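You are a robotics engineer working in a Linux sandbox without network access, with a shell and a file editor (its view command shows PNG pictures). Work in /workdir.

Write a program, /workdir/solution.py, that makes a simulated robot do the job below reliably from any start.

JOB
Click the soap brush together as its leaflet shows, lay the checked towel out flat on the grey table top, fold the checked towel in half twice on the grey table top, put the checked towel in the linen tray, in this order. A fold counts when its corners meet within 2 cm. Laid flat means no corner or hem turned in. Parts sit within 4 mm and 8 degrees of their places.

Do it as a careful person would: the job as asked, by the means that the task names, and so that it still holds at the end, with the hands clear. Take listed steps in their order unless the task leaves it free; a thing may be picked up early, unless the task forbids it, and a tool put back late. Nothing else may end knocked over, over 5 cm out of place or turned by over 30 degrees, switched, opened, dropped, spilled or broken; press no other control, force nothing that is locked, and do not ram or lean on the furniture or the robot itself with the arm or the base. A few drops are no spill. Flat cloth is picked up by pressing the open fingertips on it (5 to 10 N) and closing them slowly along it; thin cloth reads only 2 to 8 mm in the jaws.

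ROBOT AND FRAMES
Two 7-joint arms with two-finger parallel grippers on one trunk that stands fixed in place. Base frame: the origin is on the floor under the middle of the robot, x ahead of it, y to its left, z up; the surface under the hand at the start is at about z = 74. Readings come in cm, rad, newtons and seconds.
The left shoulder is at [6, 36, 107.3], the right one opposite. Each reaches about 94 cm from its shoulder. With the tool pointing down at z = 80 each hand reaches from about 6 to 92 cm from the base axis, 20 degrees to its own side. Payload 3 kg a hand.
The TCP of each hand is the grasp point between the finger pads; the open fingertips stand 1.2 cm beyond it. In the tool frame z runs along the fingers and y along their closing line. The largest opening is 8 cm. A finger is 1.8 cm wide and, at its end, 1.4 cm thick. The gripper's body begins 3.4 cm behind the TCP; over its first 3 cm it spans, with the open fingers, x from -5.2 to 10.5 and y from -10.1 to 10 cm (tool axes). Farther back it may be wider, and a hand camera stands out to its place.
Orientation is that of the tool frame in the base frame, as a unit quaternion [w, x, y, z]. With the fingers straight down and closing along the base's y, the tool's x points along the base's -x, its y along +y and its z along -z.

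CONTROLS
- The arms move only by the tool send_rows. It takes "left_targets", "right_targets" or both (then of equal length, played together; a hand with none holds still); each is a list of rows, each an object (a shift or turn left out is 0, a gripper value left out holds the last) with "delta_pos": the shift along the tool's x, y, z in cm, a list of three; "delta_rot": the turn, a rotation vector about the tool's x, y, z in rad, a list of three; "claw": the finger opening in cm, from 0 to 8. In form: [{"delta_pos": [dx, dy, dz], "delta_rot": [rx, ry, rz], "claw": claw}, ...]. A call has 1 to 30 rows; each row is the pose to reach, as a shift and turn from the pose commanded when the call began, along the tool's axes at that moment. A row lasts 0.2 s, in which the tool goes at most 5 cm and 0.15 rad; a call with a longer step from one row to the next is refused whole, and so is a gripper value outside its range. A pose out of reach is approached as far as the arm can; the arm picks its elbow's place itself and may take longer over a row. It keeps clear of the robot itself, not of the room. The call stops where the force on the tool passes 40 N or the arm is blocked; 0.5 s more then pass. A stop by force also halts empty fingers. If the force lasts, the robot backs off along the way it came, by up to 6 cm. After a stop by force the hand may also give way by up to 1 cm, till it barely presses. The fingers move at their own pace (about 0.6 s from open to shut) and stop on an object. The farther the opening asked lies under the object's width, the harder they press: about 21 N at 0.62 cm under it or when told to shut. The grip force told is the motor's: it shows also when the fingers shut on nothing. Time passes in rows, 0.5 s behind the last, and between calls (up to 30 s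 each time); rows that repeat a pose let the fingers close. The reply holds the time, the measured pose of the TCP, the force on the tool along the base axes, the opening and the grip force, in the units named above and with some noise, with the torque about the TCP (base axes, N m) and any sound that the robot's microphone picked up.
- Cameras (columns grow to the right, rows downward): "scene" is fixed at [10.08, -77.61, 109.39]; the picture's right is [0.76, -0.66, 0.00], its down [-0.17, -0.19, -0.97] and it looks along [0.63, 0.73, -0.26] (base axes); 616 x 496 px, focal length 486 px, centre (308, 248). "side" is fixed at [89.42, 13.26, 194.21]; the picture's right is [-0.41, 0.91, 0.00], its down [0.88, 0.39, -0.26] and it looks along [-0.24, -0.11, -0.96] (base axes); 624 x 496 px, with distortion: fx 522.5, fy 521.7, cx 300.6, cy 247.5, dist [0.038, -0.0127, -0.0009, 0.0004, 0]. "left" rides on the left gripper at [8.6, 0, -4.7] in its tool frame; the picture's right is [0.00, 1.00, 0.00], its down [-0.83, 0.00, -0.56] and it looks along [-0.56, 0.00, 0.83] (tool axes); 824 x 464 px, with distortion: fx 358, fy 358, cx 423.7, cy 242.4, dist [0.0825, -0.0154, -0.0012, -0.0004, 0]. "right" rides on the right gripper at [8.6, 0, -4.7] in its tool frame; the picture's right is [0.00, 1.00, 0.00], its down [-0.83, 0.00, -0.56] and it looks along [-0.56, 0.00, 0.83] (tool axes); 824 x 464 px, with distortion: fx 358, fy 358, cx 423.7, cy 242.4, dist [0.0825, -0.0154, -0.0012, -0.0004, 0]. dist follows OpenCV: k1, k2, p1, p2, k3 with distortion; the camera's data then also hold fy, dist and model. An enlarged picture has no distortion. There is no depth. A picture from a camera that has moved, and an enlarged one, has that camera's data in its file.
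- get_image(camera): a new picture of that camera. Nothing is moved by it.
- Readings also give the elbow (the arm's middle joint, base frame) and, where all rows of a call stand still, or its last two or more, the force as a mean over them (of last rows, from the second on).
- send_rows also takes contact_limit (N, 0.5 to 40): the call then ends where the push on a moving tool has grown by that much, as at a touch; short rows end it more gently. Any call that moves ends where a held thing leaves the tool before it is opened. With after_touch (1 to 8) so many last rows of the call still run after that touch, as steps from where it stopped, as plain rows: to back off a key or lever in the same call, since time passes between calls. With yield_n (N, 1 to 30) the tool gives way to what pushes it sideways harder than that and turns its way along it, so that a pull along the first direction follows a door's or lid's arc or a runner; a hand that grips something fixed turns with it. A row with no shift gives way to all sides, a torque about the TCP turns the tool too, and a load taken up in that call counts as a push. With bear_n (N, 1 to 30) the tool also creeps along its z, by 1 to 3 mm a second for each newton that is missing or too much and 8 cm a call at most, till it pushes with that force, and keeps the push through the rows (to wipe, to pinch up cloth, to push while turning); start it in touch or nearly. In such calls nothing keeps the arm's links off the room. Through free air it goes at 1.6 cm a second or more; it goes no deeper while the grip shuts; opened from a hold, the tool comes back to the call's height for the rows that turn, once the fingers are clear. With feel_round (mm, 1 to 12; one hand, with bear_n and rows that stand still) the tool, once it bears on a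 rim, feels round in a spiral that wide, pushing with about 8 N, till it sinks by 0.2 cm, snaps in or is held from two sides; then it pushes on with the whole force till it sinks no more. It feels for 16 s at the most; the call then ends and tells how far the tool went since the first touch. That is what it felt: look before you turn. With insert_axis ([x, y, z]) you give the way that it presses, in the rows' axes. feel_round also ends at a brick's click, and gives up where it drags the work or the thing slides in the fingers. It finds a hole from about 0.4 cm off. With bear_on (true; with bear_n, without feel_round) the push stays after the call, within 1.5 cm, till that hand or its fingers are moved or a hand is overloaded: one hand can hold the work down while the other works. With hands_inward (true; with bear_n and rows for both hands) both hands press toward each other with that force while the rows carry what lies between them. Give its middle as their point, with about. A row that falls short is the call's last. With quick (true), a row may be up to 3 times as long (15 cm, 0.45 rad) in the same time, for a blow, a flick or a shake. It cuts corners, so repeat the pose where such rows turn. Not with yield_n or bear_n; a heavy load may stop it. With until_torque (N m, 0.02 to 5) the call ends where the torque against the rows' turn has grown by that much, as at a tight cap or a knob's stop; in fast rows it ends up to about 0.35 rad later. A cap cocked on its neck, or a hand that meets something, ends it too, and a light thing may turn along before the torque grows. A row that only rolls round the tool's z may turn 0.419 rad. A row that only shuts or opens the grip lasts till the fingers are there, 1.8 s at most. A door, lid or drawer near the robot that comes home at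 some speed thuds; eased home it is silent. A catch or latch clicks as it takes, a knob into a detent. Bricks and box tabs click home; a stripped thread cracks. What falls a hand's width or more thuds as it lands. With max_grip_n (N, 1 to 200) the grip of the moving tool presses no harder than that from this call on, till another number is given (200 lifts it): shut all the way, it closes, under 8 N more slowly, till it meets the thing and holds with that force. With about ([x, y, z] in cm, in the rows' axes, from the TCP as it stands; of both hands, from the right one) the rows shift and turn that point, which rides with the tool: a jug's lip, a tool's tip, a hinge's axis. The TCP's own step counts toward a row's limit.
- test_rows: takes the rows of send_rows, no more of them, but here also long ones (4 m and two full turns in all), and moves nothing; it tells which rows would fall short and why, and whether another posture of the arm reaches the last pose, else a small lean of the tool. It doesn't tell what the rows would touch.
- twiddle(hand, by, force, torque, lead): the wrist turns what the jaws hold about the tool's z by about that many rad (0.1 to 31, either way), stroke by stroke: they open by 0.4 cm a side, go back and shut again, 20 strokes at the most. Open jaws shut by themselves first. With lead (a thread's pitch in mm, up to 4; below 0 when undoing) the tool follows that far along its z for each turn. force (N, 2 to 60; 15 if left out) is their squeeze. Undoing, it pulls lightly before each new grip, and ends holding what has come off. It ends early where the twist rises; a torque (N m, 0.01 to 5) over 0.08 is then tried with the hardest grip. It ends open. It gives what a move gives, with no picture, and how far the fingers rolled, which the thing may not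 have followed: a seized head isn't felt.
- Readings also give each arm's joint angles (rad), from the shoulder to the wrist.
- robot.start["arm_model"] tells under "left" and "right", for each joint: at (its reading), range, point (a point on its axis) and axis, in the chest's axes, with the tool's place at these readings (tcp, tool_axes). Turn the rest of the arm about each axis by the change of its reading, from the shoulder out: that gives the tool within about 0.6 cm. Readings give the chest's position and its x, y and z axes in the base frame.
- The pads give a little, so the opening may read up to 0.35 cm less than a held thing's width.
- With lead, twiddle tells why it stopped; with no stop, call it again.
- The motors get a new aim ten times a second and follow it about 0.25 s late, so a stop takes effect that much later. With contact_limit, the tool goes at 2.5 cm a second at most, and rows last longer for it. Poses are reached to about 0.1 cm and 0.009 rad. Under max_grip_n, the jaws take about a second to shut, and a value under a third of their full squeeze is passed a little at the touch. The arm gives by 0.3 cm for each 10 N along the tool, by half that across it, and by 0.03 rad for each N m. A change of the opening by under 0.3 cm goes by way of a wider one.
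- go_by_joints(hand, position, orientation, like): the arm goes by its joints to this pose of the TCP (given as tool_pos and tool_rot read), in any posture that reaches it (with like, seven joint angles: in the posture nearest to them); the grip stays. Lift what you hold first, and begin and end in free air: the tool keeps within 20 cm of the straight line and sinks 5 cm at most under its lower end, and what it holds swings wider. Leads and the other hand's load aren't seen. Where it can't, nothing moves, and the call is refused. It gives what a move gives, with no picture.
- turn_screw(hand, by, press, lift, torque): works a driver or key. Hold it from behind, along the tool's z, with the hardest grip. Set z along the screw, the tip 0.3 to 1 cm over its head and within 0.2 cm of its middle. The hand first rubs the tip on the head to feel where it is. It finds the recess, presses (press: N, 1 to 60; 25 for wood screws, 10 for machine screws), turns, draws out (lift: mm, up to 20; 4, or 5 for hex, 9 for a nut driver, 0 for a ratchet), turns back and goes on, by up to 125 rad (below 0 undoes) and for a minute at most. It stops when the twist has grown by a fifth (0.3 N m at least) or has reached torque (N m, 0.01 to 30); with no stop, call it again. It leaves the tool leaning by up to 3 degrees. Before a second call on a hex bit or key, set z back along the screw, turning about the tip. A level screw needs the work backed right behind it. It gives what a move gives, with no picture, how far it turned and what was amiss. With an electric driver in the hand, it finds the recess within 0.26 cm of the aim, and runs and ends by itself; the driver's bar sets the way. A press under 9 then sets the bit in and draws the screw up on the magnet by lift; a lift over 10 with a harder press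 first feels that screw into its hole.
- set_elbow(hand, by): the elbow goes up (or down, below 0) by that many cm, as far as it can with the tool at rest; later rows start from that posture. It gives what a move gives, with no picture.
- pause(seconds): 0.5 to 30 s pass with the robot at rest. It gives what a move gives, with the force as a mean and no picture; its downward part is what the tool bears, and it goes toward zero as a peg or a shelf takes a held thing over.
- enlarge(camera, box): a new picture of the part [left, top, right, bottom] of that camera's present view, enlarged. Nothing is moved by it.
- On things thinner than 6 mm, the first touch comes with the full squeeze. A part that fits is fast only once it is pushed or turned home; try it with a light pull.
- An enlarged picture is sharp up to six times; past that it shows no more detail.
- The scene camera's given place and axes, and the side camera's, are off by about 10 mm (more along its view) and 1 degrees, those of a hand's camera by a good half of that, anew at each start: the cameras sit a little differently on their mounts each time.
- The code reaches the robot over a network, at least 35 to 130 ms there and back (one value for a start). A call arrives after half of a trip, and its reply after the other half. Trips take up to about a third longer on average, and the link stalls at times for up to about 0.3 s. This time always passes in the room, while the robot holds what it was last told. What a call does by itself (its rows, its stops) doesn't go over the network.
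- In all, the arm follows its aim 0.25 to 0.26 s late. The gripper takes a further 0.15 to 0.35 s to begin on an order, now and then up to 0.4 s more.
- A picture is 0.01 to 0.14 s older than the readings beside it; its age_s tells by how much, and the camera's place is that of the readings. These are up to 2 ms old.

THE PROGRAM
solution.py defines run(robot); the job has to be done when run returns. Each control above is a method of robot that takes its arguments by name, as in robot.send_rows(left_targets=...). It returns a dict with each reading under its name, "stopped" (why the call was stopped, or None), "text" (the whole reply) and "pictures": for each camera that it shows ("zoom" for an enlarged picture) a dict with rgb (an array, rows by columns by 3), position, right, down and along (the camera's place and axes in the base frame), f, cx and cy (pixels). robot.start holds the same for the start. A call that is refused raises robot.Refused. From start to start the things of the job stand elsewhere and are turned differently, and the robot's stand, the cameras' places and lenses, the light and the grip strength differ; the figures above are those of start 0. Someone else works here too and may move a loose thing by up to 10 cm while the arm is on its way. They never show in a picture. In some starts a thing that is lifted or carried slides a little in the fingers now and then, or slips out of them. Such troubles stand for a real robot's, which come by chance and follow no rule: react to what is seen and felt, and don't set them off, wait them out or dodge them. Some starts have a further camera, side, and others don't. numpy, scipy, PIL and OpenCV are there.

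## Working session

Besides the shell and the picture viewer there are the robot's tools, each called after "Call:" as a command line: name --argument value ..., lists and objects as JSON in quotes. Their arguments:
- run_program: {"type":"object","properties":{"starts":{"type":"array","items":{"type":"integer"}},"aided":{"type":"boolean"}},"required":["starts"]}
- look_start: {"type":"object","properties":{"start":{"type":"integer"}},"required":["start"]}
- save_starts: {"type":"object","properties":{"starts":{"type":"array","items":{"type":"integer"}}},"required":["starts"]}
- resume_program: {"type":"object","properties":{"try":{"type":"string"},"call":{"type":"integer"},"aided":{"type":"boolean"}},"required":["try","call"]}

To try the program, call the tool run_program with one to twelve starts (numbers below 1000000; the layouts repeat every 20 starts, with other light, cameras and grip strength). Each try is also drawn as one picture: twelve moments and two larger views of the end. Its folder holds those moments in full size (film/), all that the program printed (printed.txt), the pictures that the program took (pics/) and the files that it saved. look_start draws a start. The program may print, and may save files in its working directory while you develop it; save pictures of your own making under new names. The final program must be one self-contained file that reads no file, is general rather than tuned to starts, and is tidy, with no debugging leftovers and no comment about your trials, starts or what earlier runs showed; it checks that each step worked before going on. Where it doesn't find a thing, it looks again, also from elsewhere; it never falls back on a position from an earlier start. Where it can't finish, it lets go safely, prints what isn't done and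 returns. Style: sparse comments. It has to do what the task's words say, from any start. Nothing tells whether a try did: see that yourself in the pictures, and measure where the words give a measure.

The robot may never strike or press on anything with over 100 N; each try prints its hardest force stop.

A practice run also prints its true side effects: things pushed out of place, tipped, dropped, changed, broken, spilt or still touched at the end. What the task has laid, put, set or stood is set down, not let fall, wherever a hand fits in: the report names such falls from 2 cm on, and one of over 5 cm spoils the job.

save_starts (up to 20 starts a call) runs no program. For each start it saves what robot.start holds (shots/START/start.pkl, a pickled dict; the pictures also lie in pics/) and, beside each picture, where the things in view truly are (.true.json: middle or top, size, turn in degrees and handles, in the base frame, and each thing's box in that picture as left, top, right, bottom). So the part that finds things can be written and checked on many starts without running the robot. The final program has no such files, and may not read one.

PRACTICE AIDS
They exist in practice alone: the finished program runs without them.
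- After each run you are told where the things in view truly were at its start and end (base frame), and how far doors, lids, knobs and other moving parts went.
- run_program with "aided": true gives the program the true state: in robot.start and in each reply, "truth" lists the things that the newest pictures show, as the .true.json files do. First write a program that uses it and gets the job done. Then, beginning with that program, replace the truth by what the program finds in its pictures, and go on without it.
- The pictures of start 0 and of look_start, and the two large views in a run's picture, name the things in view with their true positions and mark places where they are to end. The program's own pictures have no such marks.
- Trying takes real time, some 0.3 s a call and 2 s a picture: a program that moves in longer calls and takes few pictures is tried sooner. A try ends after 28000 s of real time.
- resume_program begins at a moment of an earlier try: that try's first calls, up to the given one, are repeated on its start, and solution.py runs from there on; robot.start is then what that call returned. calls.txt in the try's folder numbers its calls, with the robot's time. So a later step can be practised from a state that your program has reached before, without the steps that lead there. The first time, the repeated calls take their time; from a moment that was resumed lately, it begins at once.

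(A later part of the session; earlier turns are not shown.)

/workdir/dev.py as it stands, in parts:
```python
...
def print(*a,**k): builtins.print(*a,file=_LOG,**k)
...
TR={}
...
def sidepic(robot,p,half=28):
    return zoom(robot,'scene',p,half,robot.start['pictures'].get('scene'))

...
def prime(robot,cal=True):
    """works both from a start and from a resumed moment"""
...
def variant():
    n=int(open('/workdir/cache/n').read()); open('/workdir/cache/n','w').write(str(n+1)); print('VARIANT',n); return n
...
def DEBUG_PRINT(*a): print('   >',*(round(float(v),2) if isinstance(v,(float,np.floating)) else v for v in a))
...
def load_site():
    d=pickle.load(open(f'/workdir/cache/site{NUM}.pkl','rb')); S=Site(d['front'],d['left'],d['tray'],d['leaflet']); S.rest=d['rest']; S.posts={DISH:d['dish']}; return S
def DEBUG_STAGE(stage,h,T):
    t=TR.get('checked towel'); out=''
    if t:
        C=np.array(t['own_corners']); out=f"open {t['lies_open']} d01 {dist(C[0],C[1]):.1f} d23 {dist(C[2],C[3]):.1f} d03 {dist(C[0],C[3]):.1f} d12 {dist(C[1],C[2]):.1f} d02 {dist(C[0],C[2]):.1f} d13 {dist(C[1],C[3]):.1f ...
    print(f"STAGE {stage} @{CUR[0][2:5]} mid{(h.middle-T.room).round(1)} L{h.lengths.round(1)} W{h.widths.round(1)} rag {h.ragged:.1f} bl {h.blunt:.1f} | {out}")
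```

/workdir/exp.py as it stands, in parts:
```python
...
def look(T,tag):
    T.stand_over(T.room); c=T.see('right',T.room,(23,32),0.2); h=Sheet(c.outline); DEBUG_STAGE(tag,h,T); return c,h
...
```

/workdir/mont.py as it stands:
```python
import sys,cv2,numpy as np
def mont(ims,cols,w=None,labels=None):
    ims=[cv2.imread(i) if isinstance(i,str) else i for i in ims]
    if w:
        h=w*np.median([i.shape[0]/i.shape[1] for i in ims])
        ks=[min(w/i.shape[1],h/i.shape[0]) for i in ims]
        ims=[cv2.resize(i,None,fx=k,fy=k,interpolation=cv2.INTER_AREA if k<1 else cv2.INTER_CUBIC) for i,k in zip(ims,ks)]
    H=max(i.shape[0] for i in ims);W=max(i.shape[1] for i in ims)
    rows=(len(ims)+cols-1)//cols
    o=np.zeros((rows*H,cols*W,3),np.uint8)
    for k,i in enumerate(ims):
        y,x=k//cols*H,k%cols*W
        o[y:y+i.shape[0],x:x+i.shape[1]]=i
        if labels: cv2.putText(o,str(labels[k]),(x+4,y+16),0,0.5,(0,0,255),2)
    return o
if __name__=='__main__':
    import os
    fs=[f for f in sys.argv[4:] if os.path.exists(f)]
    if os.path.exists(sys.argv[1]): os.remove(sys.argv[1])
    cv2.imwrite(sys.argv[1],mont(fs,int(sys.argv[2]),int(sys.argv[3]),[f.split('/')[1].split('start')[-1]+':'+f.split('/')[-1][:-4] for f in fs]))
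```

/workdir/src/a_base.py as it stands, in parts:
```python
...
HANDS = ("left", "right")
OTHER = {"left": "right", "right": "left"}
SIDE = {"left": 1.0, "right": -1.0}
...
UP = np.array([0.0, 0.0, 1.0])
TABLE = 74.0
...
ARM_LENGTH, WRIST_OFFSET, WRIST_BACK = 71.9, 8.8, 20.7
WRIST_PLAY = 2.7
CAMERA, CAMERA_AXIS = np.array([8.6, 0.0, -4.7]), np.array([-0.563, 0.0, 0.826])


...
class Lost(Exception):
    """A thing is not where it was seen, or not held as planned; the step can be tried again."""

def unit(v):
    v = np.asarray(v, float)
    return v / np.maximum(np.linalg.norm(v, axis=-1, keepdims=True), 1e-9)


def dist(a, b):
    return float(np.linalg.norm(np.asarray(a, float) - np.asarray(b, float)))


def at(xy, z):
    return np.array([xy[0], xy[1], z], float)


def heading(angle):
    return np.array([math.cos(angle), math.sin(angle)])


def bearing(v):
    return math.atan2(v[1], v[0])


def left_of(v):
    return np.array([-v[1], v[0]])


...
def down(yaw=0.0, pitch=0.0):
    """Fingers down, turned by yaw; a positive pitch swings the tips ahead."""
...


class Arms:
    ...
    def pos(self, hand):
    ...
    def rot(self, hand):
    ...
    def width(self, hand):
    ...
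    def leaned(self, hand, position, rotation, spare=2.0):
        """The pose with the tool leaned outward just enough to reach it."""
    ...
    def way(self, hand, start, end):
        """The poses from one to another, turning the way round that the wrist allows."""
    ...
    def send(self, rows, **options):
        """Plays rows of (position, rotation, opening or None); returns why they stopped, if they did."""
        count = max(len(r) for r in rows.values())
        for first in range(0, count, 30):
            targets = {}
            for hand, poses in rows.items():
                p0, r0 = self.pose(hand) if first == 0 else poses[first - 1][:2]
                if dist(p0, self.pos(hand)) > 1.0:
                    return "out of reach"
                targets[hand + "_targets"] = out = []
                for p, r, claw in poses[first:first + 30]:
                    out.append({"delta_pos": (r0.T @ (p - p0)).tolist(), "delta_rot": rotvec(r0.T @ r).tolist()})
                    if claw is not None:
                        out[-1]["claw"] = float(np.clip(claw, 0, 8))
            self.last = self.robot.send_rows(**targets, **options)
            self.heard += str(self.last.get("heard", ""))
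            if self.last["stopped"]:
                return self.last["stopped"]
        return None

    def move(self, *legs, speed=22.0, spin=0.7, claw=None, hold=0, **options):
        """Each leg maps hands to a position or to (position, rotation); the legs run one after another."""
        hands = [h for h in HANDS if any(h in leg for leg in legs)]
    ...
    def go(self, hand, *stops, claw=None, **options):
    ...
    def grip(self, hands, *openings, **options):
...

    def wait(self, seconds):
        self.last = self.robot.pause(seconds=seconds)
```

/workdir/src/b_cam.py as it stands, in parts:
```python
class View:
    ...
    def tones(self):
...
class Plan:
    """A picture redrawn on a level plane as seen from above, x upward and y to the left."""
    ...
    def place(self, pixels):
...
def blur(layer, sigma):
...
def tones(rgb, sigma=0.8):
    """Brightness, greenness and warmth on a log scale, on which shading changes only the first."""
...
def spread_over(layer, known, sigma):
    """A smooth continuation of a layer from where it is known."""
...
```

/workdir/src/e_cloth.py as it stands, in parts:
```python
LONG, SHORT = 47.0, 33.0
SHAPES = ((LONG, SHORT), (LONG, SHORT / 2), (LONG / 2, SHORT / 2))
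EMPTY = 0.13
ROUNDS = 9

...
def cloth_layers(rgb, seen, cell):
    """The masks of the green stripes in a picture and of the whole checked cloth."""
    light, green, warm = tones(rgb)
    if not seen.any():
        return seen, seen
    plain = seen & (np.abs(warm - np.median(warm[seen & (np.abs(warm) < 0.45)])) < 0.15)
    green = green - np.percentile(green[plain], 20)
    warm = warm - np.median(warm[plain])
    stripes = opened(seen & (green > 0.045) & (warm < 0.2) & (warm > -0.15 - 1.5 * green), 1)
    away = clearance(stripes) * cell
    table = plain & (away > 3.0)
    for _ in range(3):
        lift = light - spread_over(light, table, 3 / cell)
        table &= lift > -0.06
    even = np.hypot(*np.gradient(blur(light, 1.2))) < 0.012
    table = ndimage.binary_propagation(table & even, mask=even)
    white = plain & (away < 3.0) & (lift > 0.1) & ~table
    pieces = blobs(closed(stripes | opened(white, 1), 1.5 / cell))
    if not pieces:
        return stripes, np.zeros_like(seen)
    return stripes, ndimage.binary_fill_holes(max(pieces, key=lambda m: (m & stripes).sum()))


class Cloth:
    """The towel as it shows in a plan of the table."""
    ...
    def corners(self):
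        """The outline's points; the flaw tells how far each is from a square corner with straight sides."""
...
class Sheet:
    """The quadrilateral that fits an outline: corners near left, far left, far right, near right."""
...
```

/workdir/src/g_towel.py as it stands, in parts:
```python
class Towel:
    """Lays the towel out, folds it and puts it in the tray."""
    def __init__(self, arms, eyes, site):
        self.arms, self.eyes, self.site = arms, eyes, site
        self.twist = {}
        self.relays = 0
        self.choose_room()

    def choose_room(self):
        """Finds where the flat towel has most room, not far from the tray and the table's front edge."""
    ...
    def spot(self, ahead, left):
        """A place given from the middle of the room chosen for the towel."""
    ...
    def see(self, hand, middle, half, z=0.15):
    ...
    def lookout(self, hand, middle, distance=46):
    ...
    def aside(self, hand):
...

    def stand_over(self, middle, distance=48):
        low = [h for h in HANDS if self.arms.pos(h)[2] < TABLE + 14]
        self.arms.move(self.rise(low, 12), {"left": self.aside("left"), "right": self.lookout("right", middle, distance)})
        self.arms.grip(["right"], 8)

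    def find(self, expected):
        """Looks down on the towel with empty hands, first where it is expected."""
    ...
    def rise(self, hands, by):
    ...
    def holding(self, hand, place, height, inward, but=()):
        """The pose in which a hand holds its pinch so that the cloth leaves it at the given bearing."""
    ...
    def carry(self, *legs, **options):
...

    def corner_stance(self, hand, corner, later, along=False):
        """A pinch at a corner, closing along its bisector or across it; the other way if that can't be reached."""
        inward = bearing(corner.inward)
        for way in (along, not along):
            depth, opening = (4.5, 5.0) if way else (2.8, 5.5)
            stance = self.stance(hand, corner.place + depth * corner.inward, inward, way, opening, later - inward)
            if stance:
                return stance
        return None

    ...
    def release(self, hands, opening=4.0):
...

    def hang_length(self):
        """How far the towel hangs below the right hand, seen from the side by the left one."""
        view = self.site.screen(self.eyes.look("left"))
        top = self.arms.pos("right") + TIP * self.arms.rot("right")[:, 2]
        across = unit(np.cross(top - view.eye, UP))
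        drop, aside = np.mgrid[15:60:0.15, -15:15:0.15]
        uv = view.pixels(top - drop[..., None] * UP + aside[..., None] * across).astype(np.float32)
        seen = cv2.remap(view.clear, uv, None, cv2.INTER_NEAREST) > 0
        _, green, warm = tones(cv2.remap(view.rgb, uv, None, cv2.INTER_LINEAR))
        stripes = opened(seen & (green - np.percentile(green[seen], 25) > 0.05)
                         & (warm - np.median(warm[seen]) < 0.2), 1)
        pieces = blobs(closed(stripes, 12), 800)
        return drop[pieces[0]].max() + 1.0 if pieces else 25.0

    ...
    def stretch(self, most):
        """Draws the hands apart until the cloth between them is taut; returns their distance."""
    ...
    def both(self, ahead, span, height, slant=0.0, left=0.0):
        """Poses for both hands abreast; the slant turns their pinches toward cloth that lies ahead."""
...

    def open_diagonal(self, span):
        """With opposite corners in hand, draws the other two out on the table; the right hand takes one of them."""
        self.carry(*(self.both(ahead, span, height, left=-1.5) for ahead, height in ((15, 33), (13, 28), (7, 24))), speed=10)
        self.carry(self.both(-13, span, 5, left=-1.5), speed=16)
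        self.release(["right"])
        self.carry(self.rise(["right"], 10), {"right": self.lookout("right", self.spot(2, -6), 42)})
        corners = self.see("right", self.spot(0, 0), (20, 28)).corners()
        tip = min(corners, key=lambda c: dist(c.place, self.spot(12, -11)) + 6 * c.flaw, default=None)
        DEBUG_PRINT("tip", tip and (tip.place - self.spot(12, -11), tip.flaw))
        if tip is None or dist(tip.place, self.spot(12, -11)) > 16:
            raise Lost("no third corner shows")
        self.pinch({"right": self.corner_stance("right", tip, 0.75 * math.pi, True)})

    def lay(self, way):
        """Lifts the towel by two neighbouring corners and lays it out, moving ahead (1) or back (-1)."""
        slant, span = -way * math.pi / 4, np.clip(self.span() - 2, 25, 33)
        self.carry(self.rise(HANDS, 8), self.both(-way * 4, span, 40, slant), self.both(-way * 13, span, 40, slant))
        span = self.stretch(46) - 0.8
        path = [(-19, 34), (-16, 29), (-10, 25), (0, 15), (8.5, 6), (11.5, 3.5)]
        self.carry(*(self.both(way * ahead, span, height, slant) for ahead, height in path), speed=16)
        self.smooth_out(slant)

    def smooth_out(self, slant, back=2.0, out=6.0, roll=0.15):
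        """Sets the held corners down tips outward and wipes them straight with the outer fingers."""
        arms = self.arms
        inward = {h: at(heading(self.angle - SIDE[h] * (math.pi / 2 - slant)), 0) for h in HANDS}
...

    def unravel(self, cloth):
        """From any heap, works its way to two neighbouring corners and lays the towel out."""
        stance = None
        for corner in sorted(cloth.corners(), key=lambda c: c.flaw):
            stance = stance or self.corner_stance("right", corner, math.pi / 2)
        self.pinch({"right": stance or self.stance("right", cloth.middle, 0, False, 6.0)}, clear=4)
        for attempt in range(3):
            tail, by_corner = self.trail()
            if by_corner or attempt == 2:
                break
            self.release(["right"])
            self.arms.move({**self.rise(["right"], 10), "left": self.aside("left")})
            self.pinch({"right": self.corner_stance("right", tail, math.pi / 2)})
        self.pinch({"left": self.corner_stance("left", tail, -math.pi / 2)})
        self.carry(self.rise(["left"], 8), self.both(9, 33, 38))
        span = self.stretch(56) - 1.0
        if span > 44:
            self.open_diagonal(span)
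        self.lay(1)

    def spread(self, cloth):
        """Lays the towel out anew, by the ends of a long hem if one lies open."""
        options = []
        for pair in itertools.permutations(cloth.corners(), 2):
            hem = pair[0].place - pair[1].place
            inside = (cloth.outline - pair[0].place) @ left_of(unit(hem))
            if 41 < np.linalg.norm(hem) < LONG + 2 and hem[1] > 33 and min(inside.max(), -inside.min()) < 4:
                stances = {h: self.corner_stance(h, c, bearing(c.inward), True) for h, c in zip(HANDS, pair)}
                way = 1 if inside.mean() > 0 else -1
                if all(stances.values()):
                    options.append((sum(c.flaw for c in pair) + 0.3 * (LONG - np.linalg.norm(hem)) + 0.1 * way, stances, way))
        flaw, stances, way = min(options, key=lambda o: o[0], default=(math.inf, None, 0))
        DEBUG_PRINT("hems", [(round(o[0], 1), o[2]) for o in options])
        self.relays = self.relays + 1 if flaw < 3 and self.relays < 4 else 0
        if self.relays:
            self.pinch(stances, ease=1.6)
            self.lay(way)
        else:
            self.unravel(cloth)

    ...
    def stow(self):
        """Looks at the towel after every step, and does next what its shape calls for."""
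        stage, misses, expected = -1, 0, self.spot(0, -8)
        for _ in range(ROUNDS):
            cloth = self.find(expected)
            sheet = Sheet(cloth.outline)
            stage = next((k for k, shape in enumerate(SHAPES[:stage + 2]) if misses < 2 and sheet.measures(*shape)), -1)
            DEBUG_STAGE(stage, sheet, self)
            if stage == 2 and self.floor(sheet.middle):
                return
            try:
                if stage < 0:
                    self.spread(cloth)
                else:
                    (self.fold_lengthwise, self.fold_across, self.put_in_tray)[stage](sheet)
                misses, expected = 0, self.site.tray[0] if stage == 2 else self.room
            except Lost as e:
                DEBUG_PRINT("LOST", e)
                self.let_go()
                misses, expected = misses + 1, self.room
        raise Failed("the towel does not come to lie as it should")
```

```bash
cd /workdir && python3 - <<'E'
import json,glob,numpy as np
np.set_printoptions(precision=1,suppress=True,linewidth=200)
for n in (20,25,26,27,30,31):
    fs=sorted(glob.glob(f'runs/032_start{n}/d/*.json')); Q={h:np.array([json.load(open(f))['last'][h+'_joint angles'] for f in fs]) for h in('left','right')}
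    print(n,*(f"{h[0]} {Q[h].min(0)} {Q[h].max(0)}" for h in Q))
for f in sorted(glob.glob('runs/032_start30/d/*.json')):
    k=int(f.split('/')[-1][:3])
    if 100<k<200: L=json.load(open(f))['last']; print(k,np.array(L['right_tool_pos']),np.array(L['right_joint angles']),np.array(L['right_elbow']))
E
grep -h -o "out of reach.*" runs/032_start30/calls.txt runs/032_start30/printed.txt | head -3; sed -n 169p runs/032_start30/calls.txt | cut -c1-300; cat src/f_brush.py | sed -n 1,140p
```

```text
20 l [-0.4 -1.5 -2.4  0.6 -1.4  0.2 -2.4] [2.7 0.9 0.2 2.7 0.7 2.3 0.7] r [-0.1 -0.8 -1.4  0.7 -0.8  0.5 -3.6] [1.6 0.9 1.1 2.7 1.  2.3 1.6]
25 l [-0.8 -0.8 -1.2  0.6 -0.5  0.1 -2.3] [0.9 0.9 0.5 2.7 0.7 2.3 0.6] r [-2.2 -0.9 -0.5  0.6 -0.3  0.8 -1.7] [0.8 0.9 2.1 2.7 0.9 2.3 0.7]
26 l [-0.2 -1.5 -2.4  0.6 -1.5  0.3 -2.3] [2.8 1.1 0.1 2.7 1.  2.3 0.6] r [-0.  -0.8 -0.5  0.6 -0.3  0.7 -2.8] [0.8 0.9 0.5 2.7 0.8 2.3 0.8]
27 l [-0.2 -1.5 -2.1  0.6 -1.4  0.1 -2.4] [2.7 0.9 0.1 2.7 0.8 2.3 0.7] r [-0.1 -0.8 -1.3  0.6 -0.7  0.5 -3.6] [1.5 0.9 0.9 2.7 0.9 2.3 1.5]
30 l [-0.  -1.4 -2.5  0.7 -0.6 -0.1 -2.4] [2.7 0.9 0.1 3.  1.4 2.3 1.2] r [-0.  -1.1 -2.   0.6 -0.8  0.3 -3.6] [2.9 0.9 1.2 2.7 1.  2.3 1.2]
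31 l [-0.2 -1.5 -2.2  0.7 -1.4  0.2 -2.4] [2.8 1.1 0.1 2.7 0.8 2.3 0.6] r [-0.  -0.8 -1.1  0.6 -0.6  0.5 -3.6] [1.4 0.9 0.6 2.7 0.8 2.4 1.6]
105 [ 38.  -46.3 110. ] [ 0.2 -0.8 -0.4  2.6 -0.3  1.3 -0.1] [ -9.4 -41.3 135.5]
108 [ 58.8 -42.  114.1] [ 0.3  0.2 -0.4  1.6  0.   1.8 -0.2] [ 21.1 -35.1 136.3]
111 [ 56.7 -12.2 113.8] [ 0.5  0.3 -0.2  1.5  0.2  1.8  0.3] [ 21.4 -28.8 135.1]
118 [ 49.3  10.8 130.2] [ 0.7  0.4  0.2  0.9 -0.1  1.8 -0.7] [ 20.2 -22.  133.1]
120 [ 49.4 -22.9  79.2] [ 0.4  0.3 -0.1  2.5  0.1  0.3 -1.3] [ 22.9 -29.8 134.7]
130 [ 48.9  11.1 130.1] [ 0.2  0.6  1.1  0.9 -0.6  1.9 -3.6] [ 24.6 -24.  131.8]
134 [ 49.8 -27.1 105.5] [ 2.   0.9 -2.   2.4  0.8  1.3  1.1] [  4.1 -12.8 130.1]
146 [ 58.8 -10.3 108.2] [ 1.1  0.6 -1.   1.4  0.6  1.8  0.1] [ 21.4 -18.9 130.9]
160 [ 57.2  -4.2 113.9] [ 2.9 -0.8 -1.9  1.2 -0.4  1.9  0.9] [ 31.  -35.3 128.5]
163 [ 61.2 -13.9 114.1] [ 2.7 -0.8 -1.9  1.2 -0.4  2.   0.7] [ 30.7 -38.7 128.3]
170 [ 51.5   5.3 124.6] [ 2.9 -0.7 -1.6  1.3 -0.7  1.8  1. ] [ 27.5 -33.8 132. ]
172 [ 51.4   5.3 124.5] [ 2.9 -0.7 -1.6  1.3 -0.7  1.8  1. ] [ 27.4 -33.4 131.8]
181 [ 51.4   7.2 118.3] [ 2.9 -0.8 -1.6  1.5 -0.8  1.7  0.3] [ 29.7 -34.4 130.2]
183 [ 51.1   7.5 118.6] [ 2.9 -0.8 -1.6  1.5 -0.8  1.7  0.2] [ 29.7 -34.2 130.1]
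191 [ 56.6  -4.1 114.1] [ 2.8 -0.8 -1.8  1.3 -0.4  1.9  0.9] [ 31.6 -36.5 127.5]
194 [ 55.8  -0.8 114.1] [ 2.9 -1.  -1.6  1.2 -0.6  1.9  1.1] [ 33.5 -35.5 124.6]
169 303.5 s send_rows


class Brush:
    """Clicks the brush together in its dish, with the left hand."""

    HAND = "left"
    YAWS = np.arange(-1.6, 1.61, 0.2)

    def __init__(self, arms, eyes, site):
        self.arms, self.eyes, self.site = arms, eyes, site
        self.stack = [DISH]
        self.yaw = self.pitch = 0.0

    def top(self):
        return max(part.seat + part.height for part in self.stack)

    def note(self, part, place):
        self.site.posts[part] = (place[:2], part.radius, self.top() if part is DISH else part.height)

    def take_stock(self, views):
        """Notes where the dish, the loose parts and the heap of cloth lie."""
        site = self.site
        site.posts = {}
        for part in (DISH, CHAMBER, TOP, SEAL, HEAD):
            views = [site.screen(view) for view in views]
            if part is HEAD:
                cloth = Cloth(Plan(views[-1], (site.front + 22, site.left - 50), (22, 30), TABLE + 1, 0.15))
                places = cloth.plan.xy[::16, ::16][closed(cloth.stripes & cloth.mask, 18)[::16, ::16]]
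                site.posts.update({("cloth", k): (place, 1.8, 3.0) for k, place in enumerate(places)})
            place = None if part in self.stack[1:] else find_part(views, part, site)
            if place is not None:
                self.note(part, place)

    def place_of(self, part):
        """Where the part lies; if that isn't known, looks over the table from several sides."""
        for shift in (0, -14, 8):
            if part in self.site.posts:
                break
            views = []
            self.arms.go(self.HAND, self.arms.leaned(self.HAND, self.arms.pos(self.HAND) + [-4, 0, 12], down()), claw=8)
            for left, yaw in ((-16, 0.5), (-34, -0.5)):
                middle = at((self.site.front + 20, self.site.left + left + shift), TABLE)
                self.arms.go(self.HAND, self.eyes.pose_for(self.HAND, middle, 46, yaw + shift / 30), hold=1)
                views.append(self.eyes.look(self.HAND))
            self.take_stock(views)
        if part not in self.site.posts:
            raise Failed(f"the {part.name} does not stand on the table")
        return self.site.posts[part][0]

    def pose(self, place, height, yaw=None):
        """The pose with the fingertips at this height over the table."""
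        rotation = down(self.yaw if yaw is None else yaw, self.pitch)
        return at(place, TABLE + height + 0.6 * abs(math.sin(self.pitch))) - TIP * rotation[:, 2], rotation

    def go(self, *stops, **options):
        return self.arms.go(self.HAND, *(self.pose(*stop) for stop in stops), **options)

    def tips(self):
        position, rotation = self.arms.pose(self.HAND)
        return position + TIP * rotation[:, 2] - (TABLE + 0.6 * abs(math.sin(self.pitch))) * UP

    def choose(self, *grips):
        """Sets the least pitch that reaches every grip (place, height, opening, yaws, things meant); gives their yaws."""
        for self.pitch in np.arange(0, 0.7, 0.04):
            options = [[(min(self.site.room_for(*self.pose(place, height, yaw), opening, meant), 1.5) - 0.3 * abs(yaw), yaw)
                        for yaw in yaws if self.arms.slack(self.HAND, *self.pose(place, height, yaw)) > 1.2
                        and abs(self.arms.wrist(self.HAND, place, yaw)) < WRIST_PLAY]
                       for place, height, opening, yaws, meant in grips]
            if all(options):
                return [max(o)[1] for o in options]
        raise Failed("a part of the brush is out of reach")

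    def hover(self, place, height, yaw, **options):
        """Goes over everything else to a place."""
        arms, now = self.arms, self.tips()
        line = np.linspace(at(now, TABLE), at(place, TABLE), 12)
        passed = [top for middle, radius, top in self.site.posts.values()
                  if np.linalg.norm(line[:, :2] - middle, axis=1).min() < radius + 7]
        over = max(height, max(passed, default=0) + 2.0)
        up = arms.leaned(self.HAND, arms.pos(self.HAND) + max(0, over - now[2]) * UP, arms.rot(self.HAND), 0.5)
        self.yaw = yaw
        return arms.go(self.HAND, up, self.pose(place, over), self.pose(place, height), hold=1, **options)

    def look(self, place, height):
        return self.eyes.look(self.HAND, at(place, TABLE) + lattice((-6, 6), (-6, 6), (0, height)))

    def sight(self, view, part, place, lift):
        """The exact place of a part that was expected here."""
        foot, score = part.fit(view, at(place, TABLE + lift))
        DEBUG_PRINT("sight", part.name, foot[:2], foot[:2] - place, round(score, 2))
        if score < 0.55:
            self.site.posts.pop(DISH if part in self.stack else part, None)
            raise Lost(f"the {part.name} is not where it was")
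        return foot[:2]

    def sight_stack(self, view):
        part = [p for p in self.stack if p is not SEAL][-1]
        place = self.sight(view, part, self.site.posts[DISH][0], part.seat)
        self.note(DISH, place)
        return place

    def holds(self, part):
        return abs(self.arms.width(self.HAND) - part.width) < 0.4

    def fetch(self, part):
        """Grips a loose part; returns where the fingertips did, and the yaw for putting it on."""
        self.place_of(DISH)
        place = self.place_of(part)
        yaw, put_yaw = self.choose((place, max(part.grip, 0), part.loose, self.YAWS, (part, "rest")),
                                   (self.place_of(DISH), part.seat + part.grip, part.loose, self.YAWS, (DISH, part)))
        self.hover(place, part.height + 5, yaw, claw=part.loose)
        view = self.look(place, part.height)
        rest = find_rest(view, place) if part is SEAL else None
        self.site.rest = rest or self.site.rest
        lift = REST_HEIGHT if rest else 0.0
        place = self.sight(view, part, place, lift)
        self.note(part, place)
        self.go((place, lift + part.height + 0.8))
        self.go((place, lift + part.grip), contact_limit=3)
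        height = self.tips()[2]
        foot, score = part.fit(self.look(place, part.height), at(place, TABLE + lift))
        DEBUG_PRINT("before grip", part.name, foot[:2] - place, round(score, 2), height)
        if score > 0.4 and dist(foot[:2], place) < 0.7 and height < lift + max(part.grip, 0) + 0.4:
            self.arms.grip([self.HAND], part.tight)
            if self.holds(part):
                return (self.tips()[:2], height, yaw), put_yaw
        raise Lost(f"the {part.name} was missed")

    def put_on(self, part, home, yaw):
        """Carries the held part over the stack and lowers it till it sits."""
        arms = self.arms
        offset = (self.site.posts.pop(part)[0] - home[0]) @ heading(self.yaw)
        place = self.site.posts[DISH][0]
        self.hover(place, max(self.top() + 5, part.grip + 6.2), yaw, speed=15)
        if not self.holds(part):
            raise Lost(f"the {part.name} slipped out")
        view = self.look(place, self.top())
        view.hide(part.points * [1.1, 1.1, 1] + at(self.tips(), TABLE + self.tips()[2] - part.grip - 0.5))
        aim = self.sight_stack(view) - offset * heading(yaw)
        self.go((aim, self.top() + max(part.grip, 0) + 1.8), speed=10)
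```

```bash
cd /workdir && cat > /tmp/m.py <<'E'
exec(open('/workdir/dev.py').read())
from mont import mont
fs=['runs/032_start20/d/150*','runs/032_start25/d/236*','runs/032_start25/d/259*','runs/032_start20/d/195*']
ims=[]
for f in fs:
    d=np.load(glob.glob(f+'npz')[0]); rgb,seen=d['rgb'],d['seen']; s,m=cloth_layers(rgb,seen,0.1)
    light,green,warm=tones(rgb); g=np.hypot(*np.gradient(blur(light,1.2)))
    im=rgb[:,:,::-1].copy(); im[m&~ndimage.binary_erosion(m)]=(255,0,255)
    sl=np.s_[40:420,440:640] if '195' not in f else np.s_[40:420,220:420]
    ims+=[im[sl],cv2.cvtColor(np.uint8(np.clip(g*8000,0,255)),8)[sl]]
cv2.imwrite('v/a.jpg',mont(ims,8,240))
E
python3 /tmp/m.py
```

```text
(no output)
```

View /workdir/v/a.jpg

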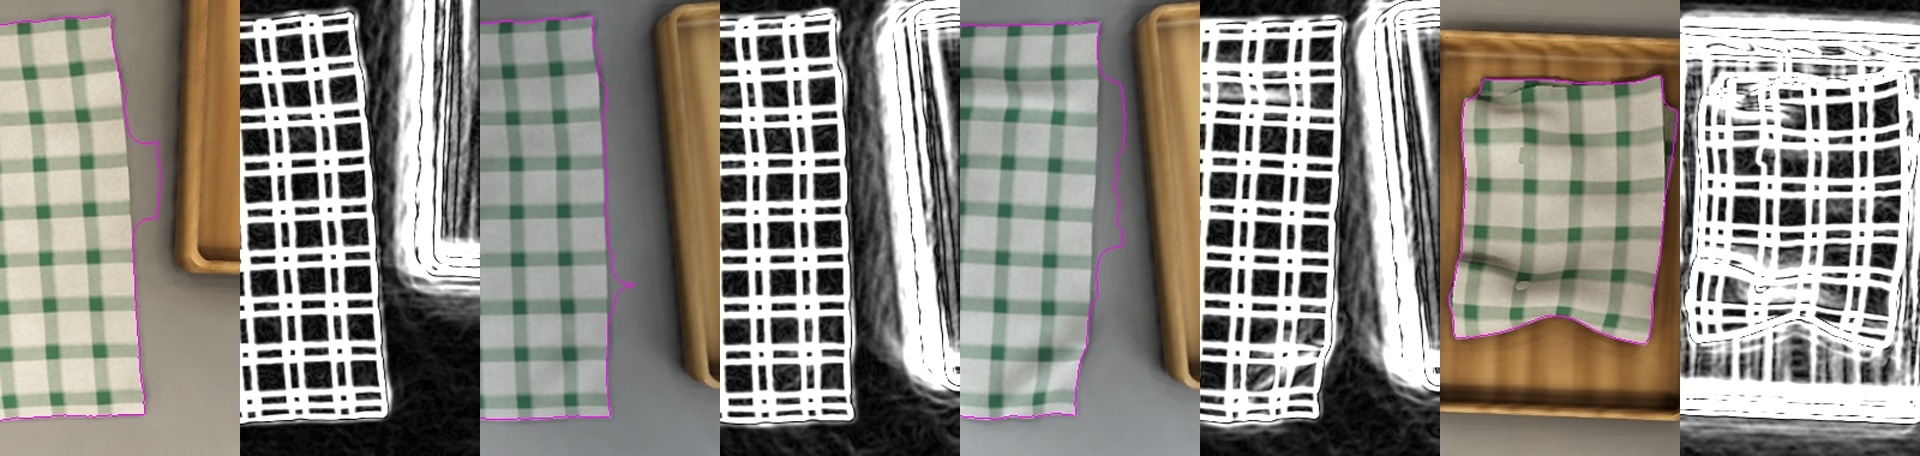

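```bash
cd /workdir && python3 - <<'E'
import re
p='src/e_cloth.py'; s=open(p).read()
s=s.replace("""blur(light, 1.2))) < 0.012""","""blur(light, 1.2))) < 0.016""")
s=s.replace("""    white = plain & (away < 3.0) & (lift > 0.1) & ~table
""","""    white = plain & (away < 3.0) & (lift > 0.1) & ~table
    white &= light - spread_over(light, white, 2 / cell) > -1.2 * lift
""")
s=s.replace("EMPTY = 0.13\nROUNDS = 9","NIPS = ((False, 2.4, 4.5), (True, 3.1, 3.6), (False, 3.2, 6.0), (True, 4.5, 5.5))\nEMPTY = 0.09\nROUNDS = 9")
open(p,'w').write(s)

p='src/a_base.py'; s=open(p).read()
s=s.replace("""            if self.last["stopped"]:
                return self.last["stopped"]
        return None
""","""            if self.last["stopped"]:
                return self.last["stopped"]
            if "bear_n" not in options and any(dist(r[:first + 30][-1][0], self.pos(h)) > 1.5 for h, r in rows.items()):
                return "the hand fell short of its aim"
        return None
""").replace("""                if dist(p0, self.pos(hand)) > 1.0:
                    return "out of reach"
""","")
s=s.replace("""    def wait(self, seconds):""","""    def unwind(self, hand, position, rotation):
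        \"\"\"Goes to a pose by the joints, if the arm fell short of it or is wound up at the shoulder.\"\"\"
        joints = self.last[hand + "_joint angles"]
        if max(abs(joints[0]), abs(joints[2])) > 1.3 or dist(self.pos(hand), position) > 3:
            with contextlib.suppress(self.robot.Refused):
                self.last = self.robot.go_by_joints(hand=hand, position=position.tolist(), like=EASY_POSTURE,
                                                    orientation=np.roll(Rotation.from_matrix(rotation).as_quat(), 1).tolist())

    def wait(self, seconds):""").replace("WRIST_PLAY = 2.7\n","WRIST_PLAY = 2.7\nEASY_POSTURE = [0.0, 0.2, 0.0, 1.8, 0.0, 1.6, 0.0]\n")
open(p,'w').write(s)

p='src/g_towel.py'; s=open(p).read()
def sub(name,new):
    global s
    m=re.search(r'    def '+name+r'\(.*?(?=\n    def |\Z)',s,re.S); assert m,name
    s=s[:m.start()]+new.lstrip('\n')+s[m.end()+(0 if new else 1):]
sub('stand_over','''
    def stand_over(self, middle):
        """Brings the empty right hand to look down on a place, and the left one out of its way."""
        arms, poses = self.arms, {"left": self.aside("left"), "right": self.lookout("right", middle, 48)}
        arms.move(self.rise([h for h in HANDS if arms.pos(h)[2] < TABLE + 14], 12), poses)
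        for hand in HANDS:
            arms.unwind(hand, *poses[hand])
        arms.grip(["right"], 8)
''')
sub('corner_stance','''
    def corner_stance(self, hand, corner, later, misses=0):
        """A pinch at a corner, the smallest in reach that has not missed yet; later is the cloth's bearing to come."""
        inward = bearing(corner.inward)
        stances = (self.stance(hand, corner.place + depth * corner.inward, inward, along, opening, later - inward)
                   for along, depth, opening in NIPS[misses % len(NIPS):] + NIPS)
        return next(filter(None, stances), None)
''')
sub('pinch','''
    def pinch(self, stances, clear=1.6, press=6.0, ease=0.0):
        """Presses the open fingertips on the cloth and shuts them; they may first ease toward the other hand."""
        arms = self.arms
        if not all(stances.values()) or dist(*(stances[h][0] if h in stances else arms.pos(h) for h in HANDS)) < 24:
            raise Lost("no room for the hand")
        openings = {h: s[3] for h, s in stances.items()}
        self.carry({h: arms.leaned(h, s[0] + 12 * UP, s[1], 0.8) for h, s in stances.items()},
                   {h: arms.leaned(h, s[0] + clear * UP, s[1], 0.3) for h, s in stances.items()}, claw=openings)
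        arms.move({h: (s[0] + 0.5 * UP, s[1]) for h, s in stances.items()}, contact_limit=4)
        if any(dist(arms.pos(h), s[0]) > max(2.2, clear / 2) for h, s in stances.items()):
            raise Lost("the hand did not get down to the towel")
        arms.grip(stances, None, None, None, bear_n=press)
        toward = {h: unit((arms.pos(OTHER[h]) - arms.pos(h)) * [1, 1, 0]) * ease for h in stances}
        shares = [(0.5, 1), (1, 1)] * (ease > 0) + [(1, 1), (1, 0), (1, 0)]
        arms.send({h: [(arms.pos(h) + k * toward[h], arms.rot(h), w * openings[h]) for k, w in shares] for h in stances},
                  bear_n=press, max_grip_n=15)
        arms.move(self.rise(stances, 0.8), claw=dict.fromkeys(stances, 0), hold=2, max_grip_n=16)
        DEBUG_PRINT("pinched", *(f"{h[0]} {arms.width(h)}/{arms.last[h + '_grip_force']:.0f}" for h in stances))
        if any(arms.width(h) < EMPTY for h in stances):
            self.release(stances)
            raise Missed("the pinch came up empty")
        self.twist.update({h: s[2] for h, s in stances.items()})
''')
sub('hang_length',re.search(r'    def hang_length\(.*?(?=\n    def )',s,re.S).group(0).replace('hang_length(self)','hang_length(self, hand)').replace('below the right hand, seen from the side by the left one','below a hand, seen from the side by the other').replace('look("left")','look(OTHER[hand])').replace('("right")','(hand)'))
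sub('trail','''
    def take_corner(self, hand, middle, half, cost, later, ease=0.0):
        """Looks down on a place and pinches the corner of least cost, while the other hand holds on."""
        for misses in range(3):
            self.carry(self.rise([hand], 10 * (self.arms.pos(hand)[2] < TABLE + 14)),
                       {hand: self.lookout(hand, middle + [0, 6 * SIDE[hand]], 41)})
            corner = min(self.see(hand, middle, half).corners(), key=cost, default=None)
            DEBUG_PRINT("corner", corner and (corner.place - self.room).round(), corner and corner.flaw)
            if corner is None:
                break
            with contextlib.suppress(Missed):
                return self.pinch({hand: self.corner_stance(hand, corner, later, misses)}, ease=ease)
        raise Lost("no corner could be taken")

    def trail(self, hand):
        """Lets the towel hang, draws its lowest corner out on the table and takes that with the other hand."""
        side, other = SIDE[hand], OTHER[hand]
        start, inward = self.spot(-2, -15 * side), -side * math.pi / 2
        watch = self.arms.leaned(other, at((52, start[1] - 36 * side), TABLE + 30), down(1.45 * side, 0.75))
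        self.carry(self.rise(HANDS, 15), {hand: self.holding(hand, start, 58, inward), other: watch}, claw={other: 8}, hold=2)
        length = self.hang_length(hand)
        DEBUG_PRINT("hang", hand[0], length)
        path = [(0, length + 1), (9, length - 4), (24, length - 16), (38, max(length - 27, 4))]
        legs = [{hand: self.holding(hand, self.spot(-2, side * (run - 15)), height, inward)} for run, height in path]
        self.carry(*legs, speed=18)
        self.take_corner(other, self.spot(-2, -6 * side), (17, 22), lambda c: side * c.place[1] + 4 * c.flaw, -inward)
        return length
''')
sub('open_diagonal','''
    def open_diagonal(self, span):
        """With opposite corners in hand, draws the other two out on the table; the right hand takes one of them."""
        self.carry(*(self.both(ahead, span, height) for ahead, height in ((15, 33), (13, 28), (7, 24))), speed=10)
        self.carry(self.both(-13, span, 5), speed=16)
        self.release(["right"])
        self.take_corner("right", self.room, (20, 28), lambda c: dist(c.place, self.spot(10, -11)) + 6 * c.flaw,
                         0.75 * math.pi, ease=1.6)
''')
sub('lay','''
    def lay(self, way):
        """Lifts the towel by two neighbouring corners and lays it out, moving ahead (1) or back (-1)."""
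        slant, span = -way * math.pi / 4, np.clip(self.span() - 2, 26, 39)
        self.carry(self.rise(HANDS, 8), self.both(-way * 4, span, 40, slant), self.both(-way * 13, span, 40, slant))
        span = self.stretch(LONG + 1) - 0.8
        if span > LONG - 1:
            raise Lost("these are not neighbouring corners")
        path = [(-19, 34), (-16, 29), (-10, 25), (0, 15), (10, 6), (14.5, 1.5)]
        self.carry(*(self.both(way * ahead, span, height, slant) for ahead, height in path), speed=16)
        self.release(HANDS, 5.0)
''')
sub('smooth_out','')
sub('unravel','''
    def unravel(self, cloth):
        """From any heap, works its way to two neighbouring corners and lays the towel out."""
        options = ((h, self.corner_stance(h, c, -SIDE[h] * math.pi / 2, self.misses))
                   for c in sorted(cloth.corners(), key=lambda c: c.flaw)[self.misses // 2:] for h in HANDS[::-1])
        hand, stance = next((o for o in options if o[1]), ("right", self.stance("right", cloth.middle, 0, False, 6.0)))
        self.arms.go(OTHER[hand], self.aside(OTHER[hand]))
        self.pinch({hand: stance}, clear=4)
        for attempt in range(4):
            if self.trail(hand) > 52 - 2 * attempt or attempt == 3:
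                break
            self.carry({hand: self.holding(hand, self.spot(-2, 20 * SIDE[hand]), 4, -SIDE[hand] * math.pi / 2),
                        OTHER[hand]: self.holding(OTHER[hand], self.spot(-2, -12 * SIDE[hand]), 6, SIDE[hand] * math.pi / 2)})
            self.release([hand])
            hand = OTHER[hand]
        self.carry(self.rise([OTHER[hand]], 8), self.both(9, 33, 38))
        span = self.stretch(57) - 1.0
        if span > LONG - 2:
            self.open_diagonal(span)
        self.lay(1)
''')
s=s.replace("self.corner_stance(h, c, bearing(c.inward), True)","self.corner_stance(h, c, bearing(c.inward), self.misses)")
s=s.replace("self.relays = 0\n        self.choose_room()","self.relays = self.misses = 0\n        self.choose_room()")
s=s.replace("stage, misses, expected = -1, 0, self.spot(0, -8)","stage, expected = -1, self.spot(0, -8)").replace("if misses < 2 and","if self.misses < 3 and").replace("                misses, expected = 0,","                self.misses, expected = 0,").replace("                misses, expected = misses + 1","                self.misses, expected = self.misses + 1")
open(p,'w').write(s)
p='src/a_base.py'; s=open(p).read()
s=s.replace('''def unit(v):''','''class Missed(Lost):
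    """The fingers shut on nothing."""


def unit(v):''',1); open(p,'w').write(s)
E
cat > /tmp/m2.py <<'E'
exec(open('/workdir/dev.py').read())
from mont import mont
class P: pass
def plan(f):
    d=np.load(f); p=Plan.__new__(Plan); p.rgb,p.seen,p.origin,p.cell,p.z=d['rgb'],d['seen'],d['origin'],float(d['cell']),float(d['z'])
    r,c=np.mgrid[:p.seen.shape[0],:p.seen.shape[1]]; p.xy=np.stack([p.origin[0]-p.cell*r,p.origin[1]-p.cell*c],-1); return p
if __name__=='__main__':
  for f in sorted(glob.glob('runs/03[2468]*/d/*npz')):
    t={t['name']:t for t in json.load(open(f[:-9]+'.json'))['truth'] or []}.get('checked towel')
    if t and t['lies_open']>0.86:
        h=Sheet(Cloth(plan(f)).outline); C=np.array(t['own_corners'])[:,:2]
        print(f[5:22],t['lies_open'],h.lengths.round(1),h.widths.round(1),'%.1f %.1f'%(h.ragged,h.blunt),'area %.3f'%(Cloth(plan(f)).area/47/33),np.array([np.linalg.norm(C-c,axis=1).min() for c in h.corners]).round(1))
E
python3 /tmp/m2.py
```

```text
032_start20/d/150 0.98 [46.8 46.6] [33.2 33.1] 0.5 0.4 area 1.007 [0.2 0.4 0.5 0.2]
032_start20/d/164 0.98 [47.6 46.7] [32.8 33.1] 0.8 1.1 area 1.008 [0.8 0.3 0.4 0.3]
032_start20/d/289 0.96 [46.9 47.1] [32.7 32.7] 1.2 1.6 area 0.996 [1.2 0.4 2.7 0.1]
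032_start20/d/298 0.94 [44.6 46.7] [32.2 32.1] 1.1 1.4 area 0.976 [1.6 0.3 2.5 1.2]
032_start25/d/145 0.89 [44.9 44.1] [30.4 32.8] 1.9 2.7 area 0.921 [6.4 0.9 0.6 0.4]
032_start25/d/159 0.88 [44.1 44.5] [29.8 31.6] 1.6 0.4 area 0.897 [1.9 1.1 0.3 0.3]
032_start25/d/173 0.92 [46.2 45. ] [31.6 32.9] 2.2 1.0 area 0.951 [1.4 1.7 0.2 0.3]
032_start25/d/187 0.87 [47.  44.6] [29.4 31. ] 0.9 0.6 area 0.898 [0.5 1.2 0.  0.7]
032_start25/d/201 0.92 [47.3 46. ] [31.7 31.7] 0.6 0.5 area 0.961 [0.4 0.6 0.1 0.6]
032_start25/d/236 0.98 [47.2 47.1] [32.5 33.2] 0.7 0.4 area 1.005 [0.3 0.5 0.5 0.3]
032_start25/d/245 0.95 [44.9 47. ] [32.1 32.9] 1.1 1.2 area 0.987 [0.6 0.2 0.4 0.9]
032_start25/d/259 0.94 [46.7 46.8] [31.  32.7] 0.6 0.6 area 0.965 [0.3 0.4 0.2 0.3]
034_start20/d/006 0.98 [46.9 46.7] [33.3 33.1] 0.5 0.4 area 1.009 [0.2 0.4 0.5 0.2]
034_start20/d/015 0.95 [45.8 47.3] [32.2 32.5] 0.5 0.3 area 0.987 [0.8 0.4 0.3 0.6]
034_start20/d/019 0.95 [45.8 47.3] [32.2 32.6] 0.5 0.3 area 0.987 [0.8 0.4 0.3 0.6]
034_start20/d/028 0.95 [45.5 47.3] [32.  32.7] 0.6 0.3 area 0.981 [0.9 0.6 0.3 0.6]
034_start20/d/037 0.97 [47.2 46.5] [32.9 32.8] 0.5 0.3 area 1.000 [0.2 0.2 0.6 0.3]
036_start20/d/006 0.98 [46.8 46.6] [33.3 33.1] 0.5 0.4 area 1.007 [0.2 0.4 0.5 0.2]
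036_start20/d/015 0.96 [45.2 47.1] [32.6 32.8] 0.5 0.3 area 0.992 [0.4 0.5 0.3 0.4]
036_start20/d/024 0.96 [46.7 45.3] [32.7 32.8] 0.7 0.4 area 0.995 [0.3 0.4 0.3 0.4]
036_start20/d/033 0.96 [45.3 46.5] [32.3 32.5] 0.7 0.3 area 0.989 [0.6 0.4 0.2 0.4]
036_start20/d/045 0.97 [47.  45.9] [33.2 32.7] 1.1 0.4 area 0.985 [0.3 0.6 0.7 0.4]
036_start20/d/054 0.97 [46.8 47.3] [32.5 33. ] 2.0 0.2 area 0.997 [0.3 0.3 0.5 0.2]
038_start20/d/006 0.98 [46.8 46.6] [33.2 33.1] 0.5 0.4 area 1.007 [0.1 0.4 0.5 0.2]
038_start20/d/022 0.96 [45.2 46.9] [32.5 32.7] 1.1 0.5 area 0.985 [0.8 0.6 0.3 0.7]
038_start20/d/034 0.96 [47.  45.1] [33.1 32.4] 1.4 0.5 area 0.987 [0.4 0.3 1.  0.5]
038_start20/d/046 0.98 [46.7 47. ] [32.8 33.4] 0.8 1.1 area 1.011 [0.6 0.3 0.3 0.9]
038_start20/d/050 0.98 [46.7 47. ] [32.8 33.5] 0.8 1.1 area 1.011 [0.6 0.3 0.3 0.9]
038_start20/d/062 0.93 [44.1 46.7] [31.4 32.5] 2.1 0.4 area 0.958 [1.8 0.6 0.5 0.3]
038_start20/d/066 0.93 [44.1 46.7] [31.4 32.5] 2.2 0.3 area 0.958 [1.8 0.6 0.5 0.2]
038_start20/d/078 0.95 [44.7 46.7] [31.8 33.4] 1.9 1.5 area 0.971 [2.1 2.7 0.3 0.8]
038_start20/d/090 0.97 [46.7 45.4] [32.9 32.8] 1.0 0.7 area 0.995 [0.5 0.8 0.7 0.6]
```

```bash
cd /workdir && cat >> exp.py <<'E'
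def layers(axis):
    C=np.array(TR['checked towel']['own_corners']); m=C[:,:2].mean(0)
    print('   > along',((C[:,:2]-m)@axis).round(1),'across',((C[:,:2]-m)@left_of(axis)).round(1),'z',C[:,2]-74,'max',round(max(dist(a,b) for a in C for b in C),1))
def tray(R,T,pack,along,depth,opening,rel):
    A=T.arms; hand,inward='right',bearing(pack.left); layers(pack.left)
    place=pack.corners[2:].mean(0)+depth*pack.left; middle,angle=T.site.tray
    T.pinch({hand:T.stance(hand,place,inward,along,opening,angle-inward+0.6)},clear=3,press=10)
    lift=[(place+4*pack.left,6,inward),(place+14*pack.left,18,inward),(place+12*pack.left,26,inward),(middle+12*heading(angle),26,angle)]
    T.carry(*({hand:T.holding(hand,*s)} for s in lift),speed=15,hold=3)
    sidepic(R,A.pos(hand)-10*UP,17)
    n=23.8-depth-along*opening/2
    path=[(12,n+3),(9,n-0.5),(15-n,6.5),(11-n,2.6 if rel=='air' else 1.8)]
    T.carry(*({hand:T.holding(hand,middle+a*heading(angle),z,angle,('tray',))} for a,z in path),speed=12)
    if rel=='air': T.release([hand],7)
    else:
        A.grip([hand],0,0,0,opening,bear_n=3); T.twist.clear()
        if along: A.go(hand,A.pos(hand)-at(heading(angle),0)*opening/2,speed=6,bear_n=3)
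    c=T.find(middle); DEBUG_STAGE('t',Sheet(c.outline),T); layers(heading(angle))
E
echo 0 > cache/n; cat > solution.py <<'E'
exec(open('/workdir/dev.py').read()); exec(open('/workdir/exp.py').read())
@guarded
def run(robot):
    R,A,E=prime(robot); S=load_site(); T=Towel(A,E,S); c,h=look(T,'0')
    v=[(True,3.8,6,'press'),(True,3.0,4.6,'air'),(False,1.6,5,'air'),(True,2.0,5,'air')][variant()]; print('CYCLE',v)
    tray(R,T,h,*v)
E
```

```text
(no output)
```

Call:
resume_program --try "032_start20" --call 184 --aided true

```text
start 20: the program ran to its end; ended at 346 s after 21 calls; force stops 0; side effects: none; picture: runs/039_start20/film.png
truly, at the start (base frame, cm): brush dish middle [67.5, 29.7, 75.0], turned 58.0 degrees; bristle head middle [55.7, 48.4, 76.1], turned 150.0 degrees; brush seal middle [65.6, 45.6, 74.9], turned -81.0 degrees; soap chamber middle [46.5, 46.3, 76.2], turned 35.0 degrees; push top middle [47.4, 16.8, 74.9], turned 119.0 degrees; checked towel middle [63.9, 3.9, 75.8], its own corners [[53.0, 9.6, 74.1], [64.1, 10.3, 74.2], [66.4, 9.8, 74.1], [68.1, -10.3, 74.1]], 23% lying open; grey table top top [72.7, 5.2, 74.0], turned -90.0 degrees; linen tray top [72.1, -29.3, 74.6], turned -92.0 degrees; ring rest middle [65.6, 45.6, 74.3], turned -81.0 degrees; linen tray middle [72.1, -29.3, 75.4], turned -92.0 degrees; soap brush leaflet middle [89.8, 25.8, 87.3], turned -86.0 degrees
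truly, at the end (base frame, cm): brush dish middle [56.8, 47.7, 75.0], turned 51.0 degrees; bristle head middle [56.9, 47.8, 76.9], turned 148.0 degrees; brush seal middle [56.9, 47.8, 77.9], turned -78.0 degrees; soap chamber middle [56.9, 47.8, 80.4], turned 31.0 degrees; push top middle [56.9, 47.8, 82.9], turned 115.0 degrees; checked towel middle [73.2, -29.1, 75.3], its own corners [[84.2, -22.2, 76.0], [85.5, -23.1, 74.8], [83.1, -21.7, 74.7], [80.5, -22.5, 74.7]], 23% lying open; grey table top top [72.7, 5.2, 74.0], turned -90.0 degrees; linen tray top [72.1, -29.3, 74.6], turned -92.0 degrees; linen tray middle [72.1, -29.3, 75.4], turned -92.0 degrees
```

Call:
resume_program --try "032_start20" --call 184 --aided true

```text
start 20: the program ran to its end; ended at 344 s after 20 calls; force stops 0; side effects: none; picture: runs/040_start20/film.png
truly, at the start (base frame, cm): brush dish middle [67.5, 29.7, 75.0], turned 58.0 degrees; bristle head middle [55.7, 48.4, 76.1], turned 150.0 degrees; brush seal middle [65.6, 45.6, 74.9], turned -81.0 degrees; soap chamber middle [46.5, 46.3, 76.2], turned 35.0 degrees; push top middle [47.4, 16.8, 74.9], turned 119.0 degrees; checked towel middle [63.9, 3.9, 75.8], its own corners [[53.0, 9.6, 74.1], [64.1, 10.3, 74.2], [66.4, 9.8, 74.1], [68.1, -10.3, 74.1]], 23% lying open; grey table top top [72.7, 5.2, 74.0], turned -90.0 degrees; linen tray top [72.1, -29.3, 74.6], turned -92.0 degrees; ring rest middle [65.6, 45.6, 74.3], turned -81.0 degrees; linen tray middle [72.1, -29.3, 75.4], turned -92.0 degrees; soap brush leaflet middle [89.8, 25.8, 87.3], turned -86.0 degrees
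truly, at the end (base frame, cm): brush dish middle [56.8, 47.7, 75.0], turned 51.0 degrees; bristle head middle [56.9, 47.8, 76.9], turned 148.0 degrees; brush seal middle [56.9, 47.8, 77.9], turned -78.0 degrees; soap chamber middle [56.9, 47.8, 80.4], turned 31.0 degrees; push top middle [56.9, 47.8, 82.9], turned 115.0 degrees; checked towel middle [71.3, -28.6, 75.1], its own corners [[82.0, -21.1, 75.0], [83.3, -21.6, 75.1], [82.7, -20.9, 74.9], [82.9, -22.4, 74.7]], 25% lying open; grey table top top [72.7, 5.2, 74.0], turned -90.0 degrees; linen tray top [72.1, -29.3, 74.6], turned -92.0 degrees; linen tray middle [72.1, -29.3, 75.4], turned -92.0 degrees
```

Call:
resume_program --try "032_start20" --call 184 --aided true

```text
start 20: the program ran to its end; ended at 340 s after 19 calls; force stops 0; side effects: none; picture: runs/041_start20/film.png
truly, at the start (base frame, cm): brush dish middle [67.5, 29.7, 75.0], turned 58.0 degrees; bristle head middle [55.7, 48.4, 76.1], turned 150.0 degrees; brush seal middle [65.6, 45.6, 74.9], turned -81.0 degrees; soap chamber middle [46.5, 46.3, 76.2], turned 35.0 degrees; push top middle [47.4, 16.8, 74.9], turned 119.0 degrees; checked towel middle [63.9, 3.9, 75.8], its own corners [[53.0, 9.6, 74.1], [64.1, 10.3, 74.2], [66.4, 9.8, 74.1], [68.1, -10.3, 74.1]], 23% lying open; grey table top top [72.7, 5.2, 74.0], turned -90.0 degrees; linen tray top [72.1, -29.3, 74.6], turned -92.0 degrees; ring rest middle [65.6, 45.6, 74.3], turned -81.0 degrees; linen tray middle [72.1, -29.3, 75.4], turned -92.0 degrees; soap brush leaflet middle [89.8, 25.8, 87.3], turned -86.0 degrees
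truly, at the end (base frame, cm): brush dish middle [56.8, 47.7, 75.0], turned 51.0 degrees; bristle head middle [56.9, 47.8, 76.9], turned 148.0 degrees; brush seal middle [56.9, 47.8, 77.9], turned -78.0 degrees; soap chamber middle [56.9, 47.8, 80.4], turned 31.0 degrees; push top middle [56.9, 47.8, 82.9], turned 115.0 degrees; checked towel middle [72.4, -30.1, 76.4], its own corners [[80.5, -26.5, 76.4], [86.7, -29.4, 74.9], [83.1, -21.7, 75.1], [75.6, -29.1, 74.7]], 21% lying open; grey table top top [72.7, 5.2, 74.0], turned -90.0 degrees; linen tray top [72.1, -29.3, 74.6], turned -92.0 degrees; linen tray middle [72.1, -29.3, 75.4], turned -92.0 degrees
```

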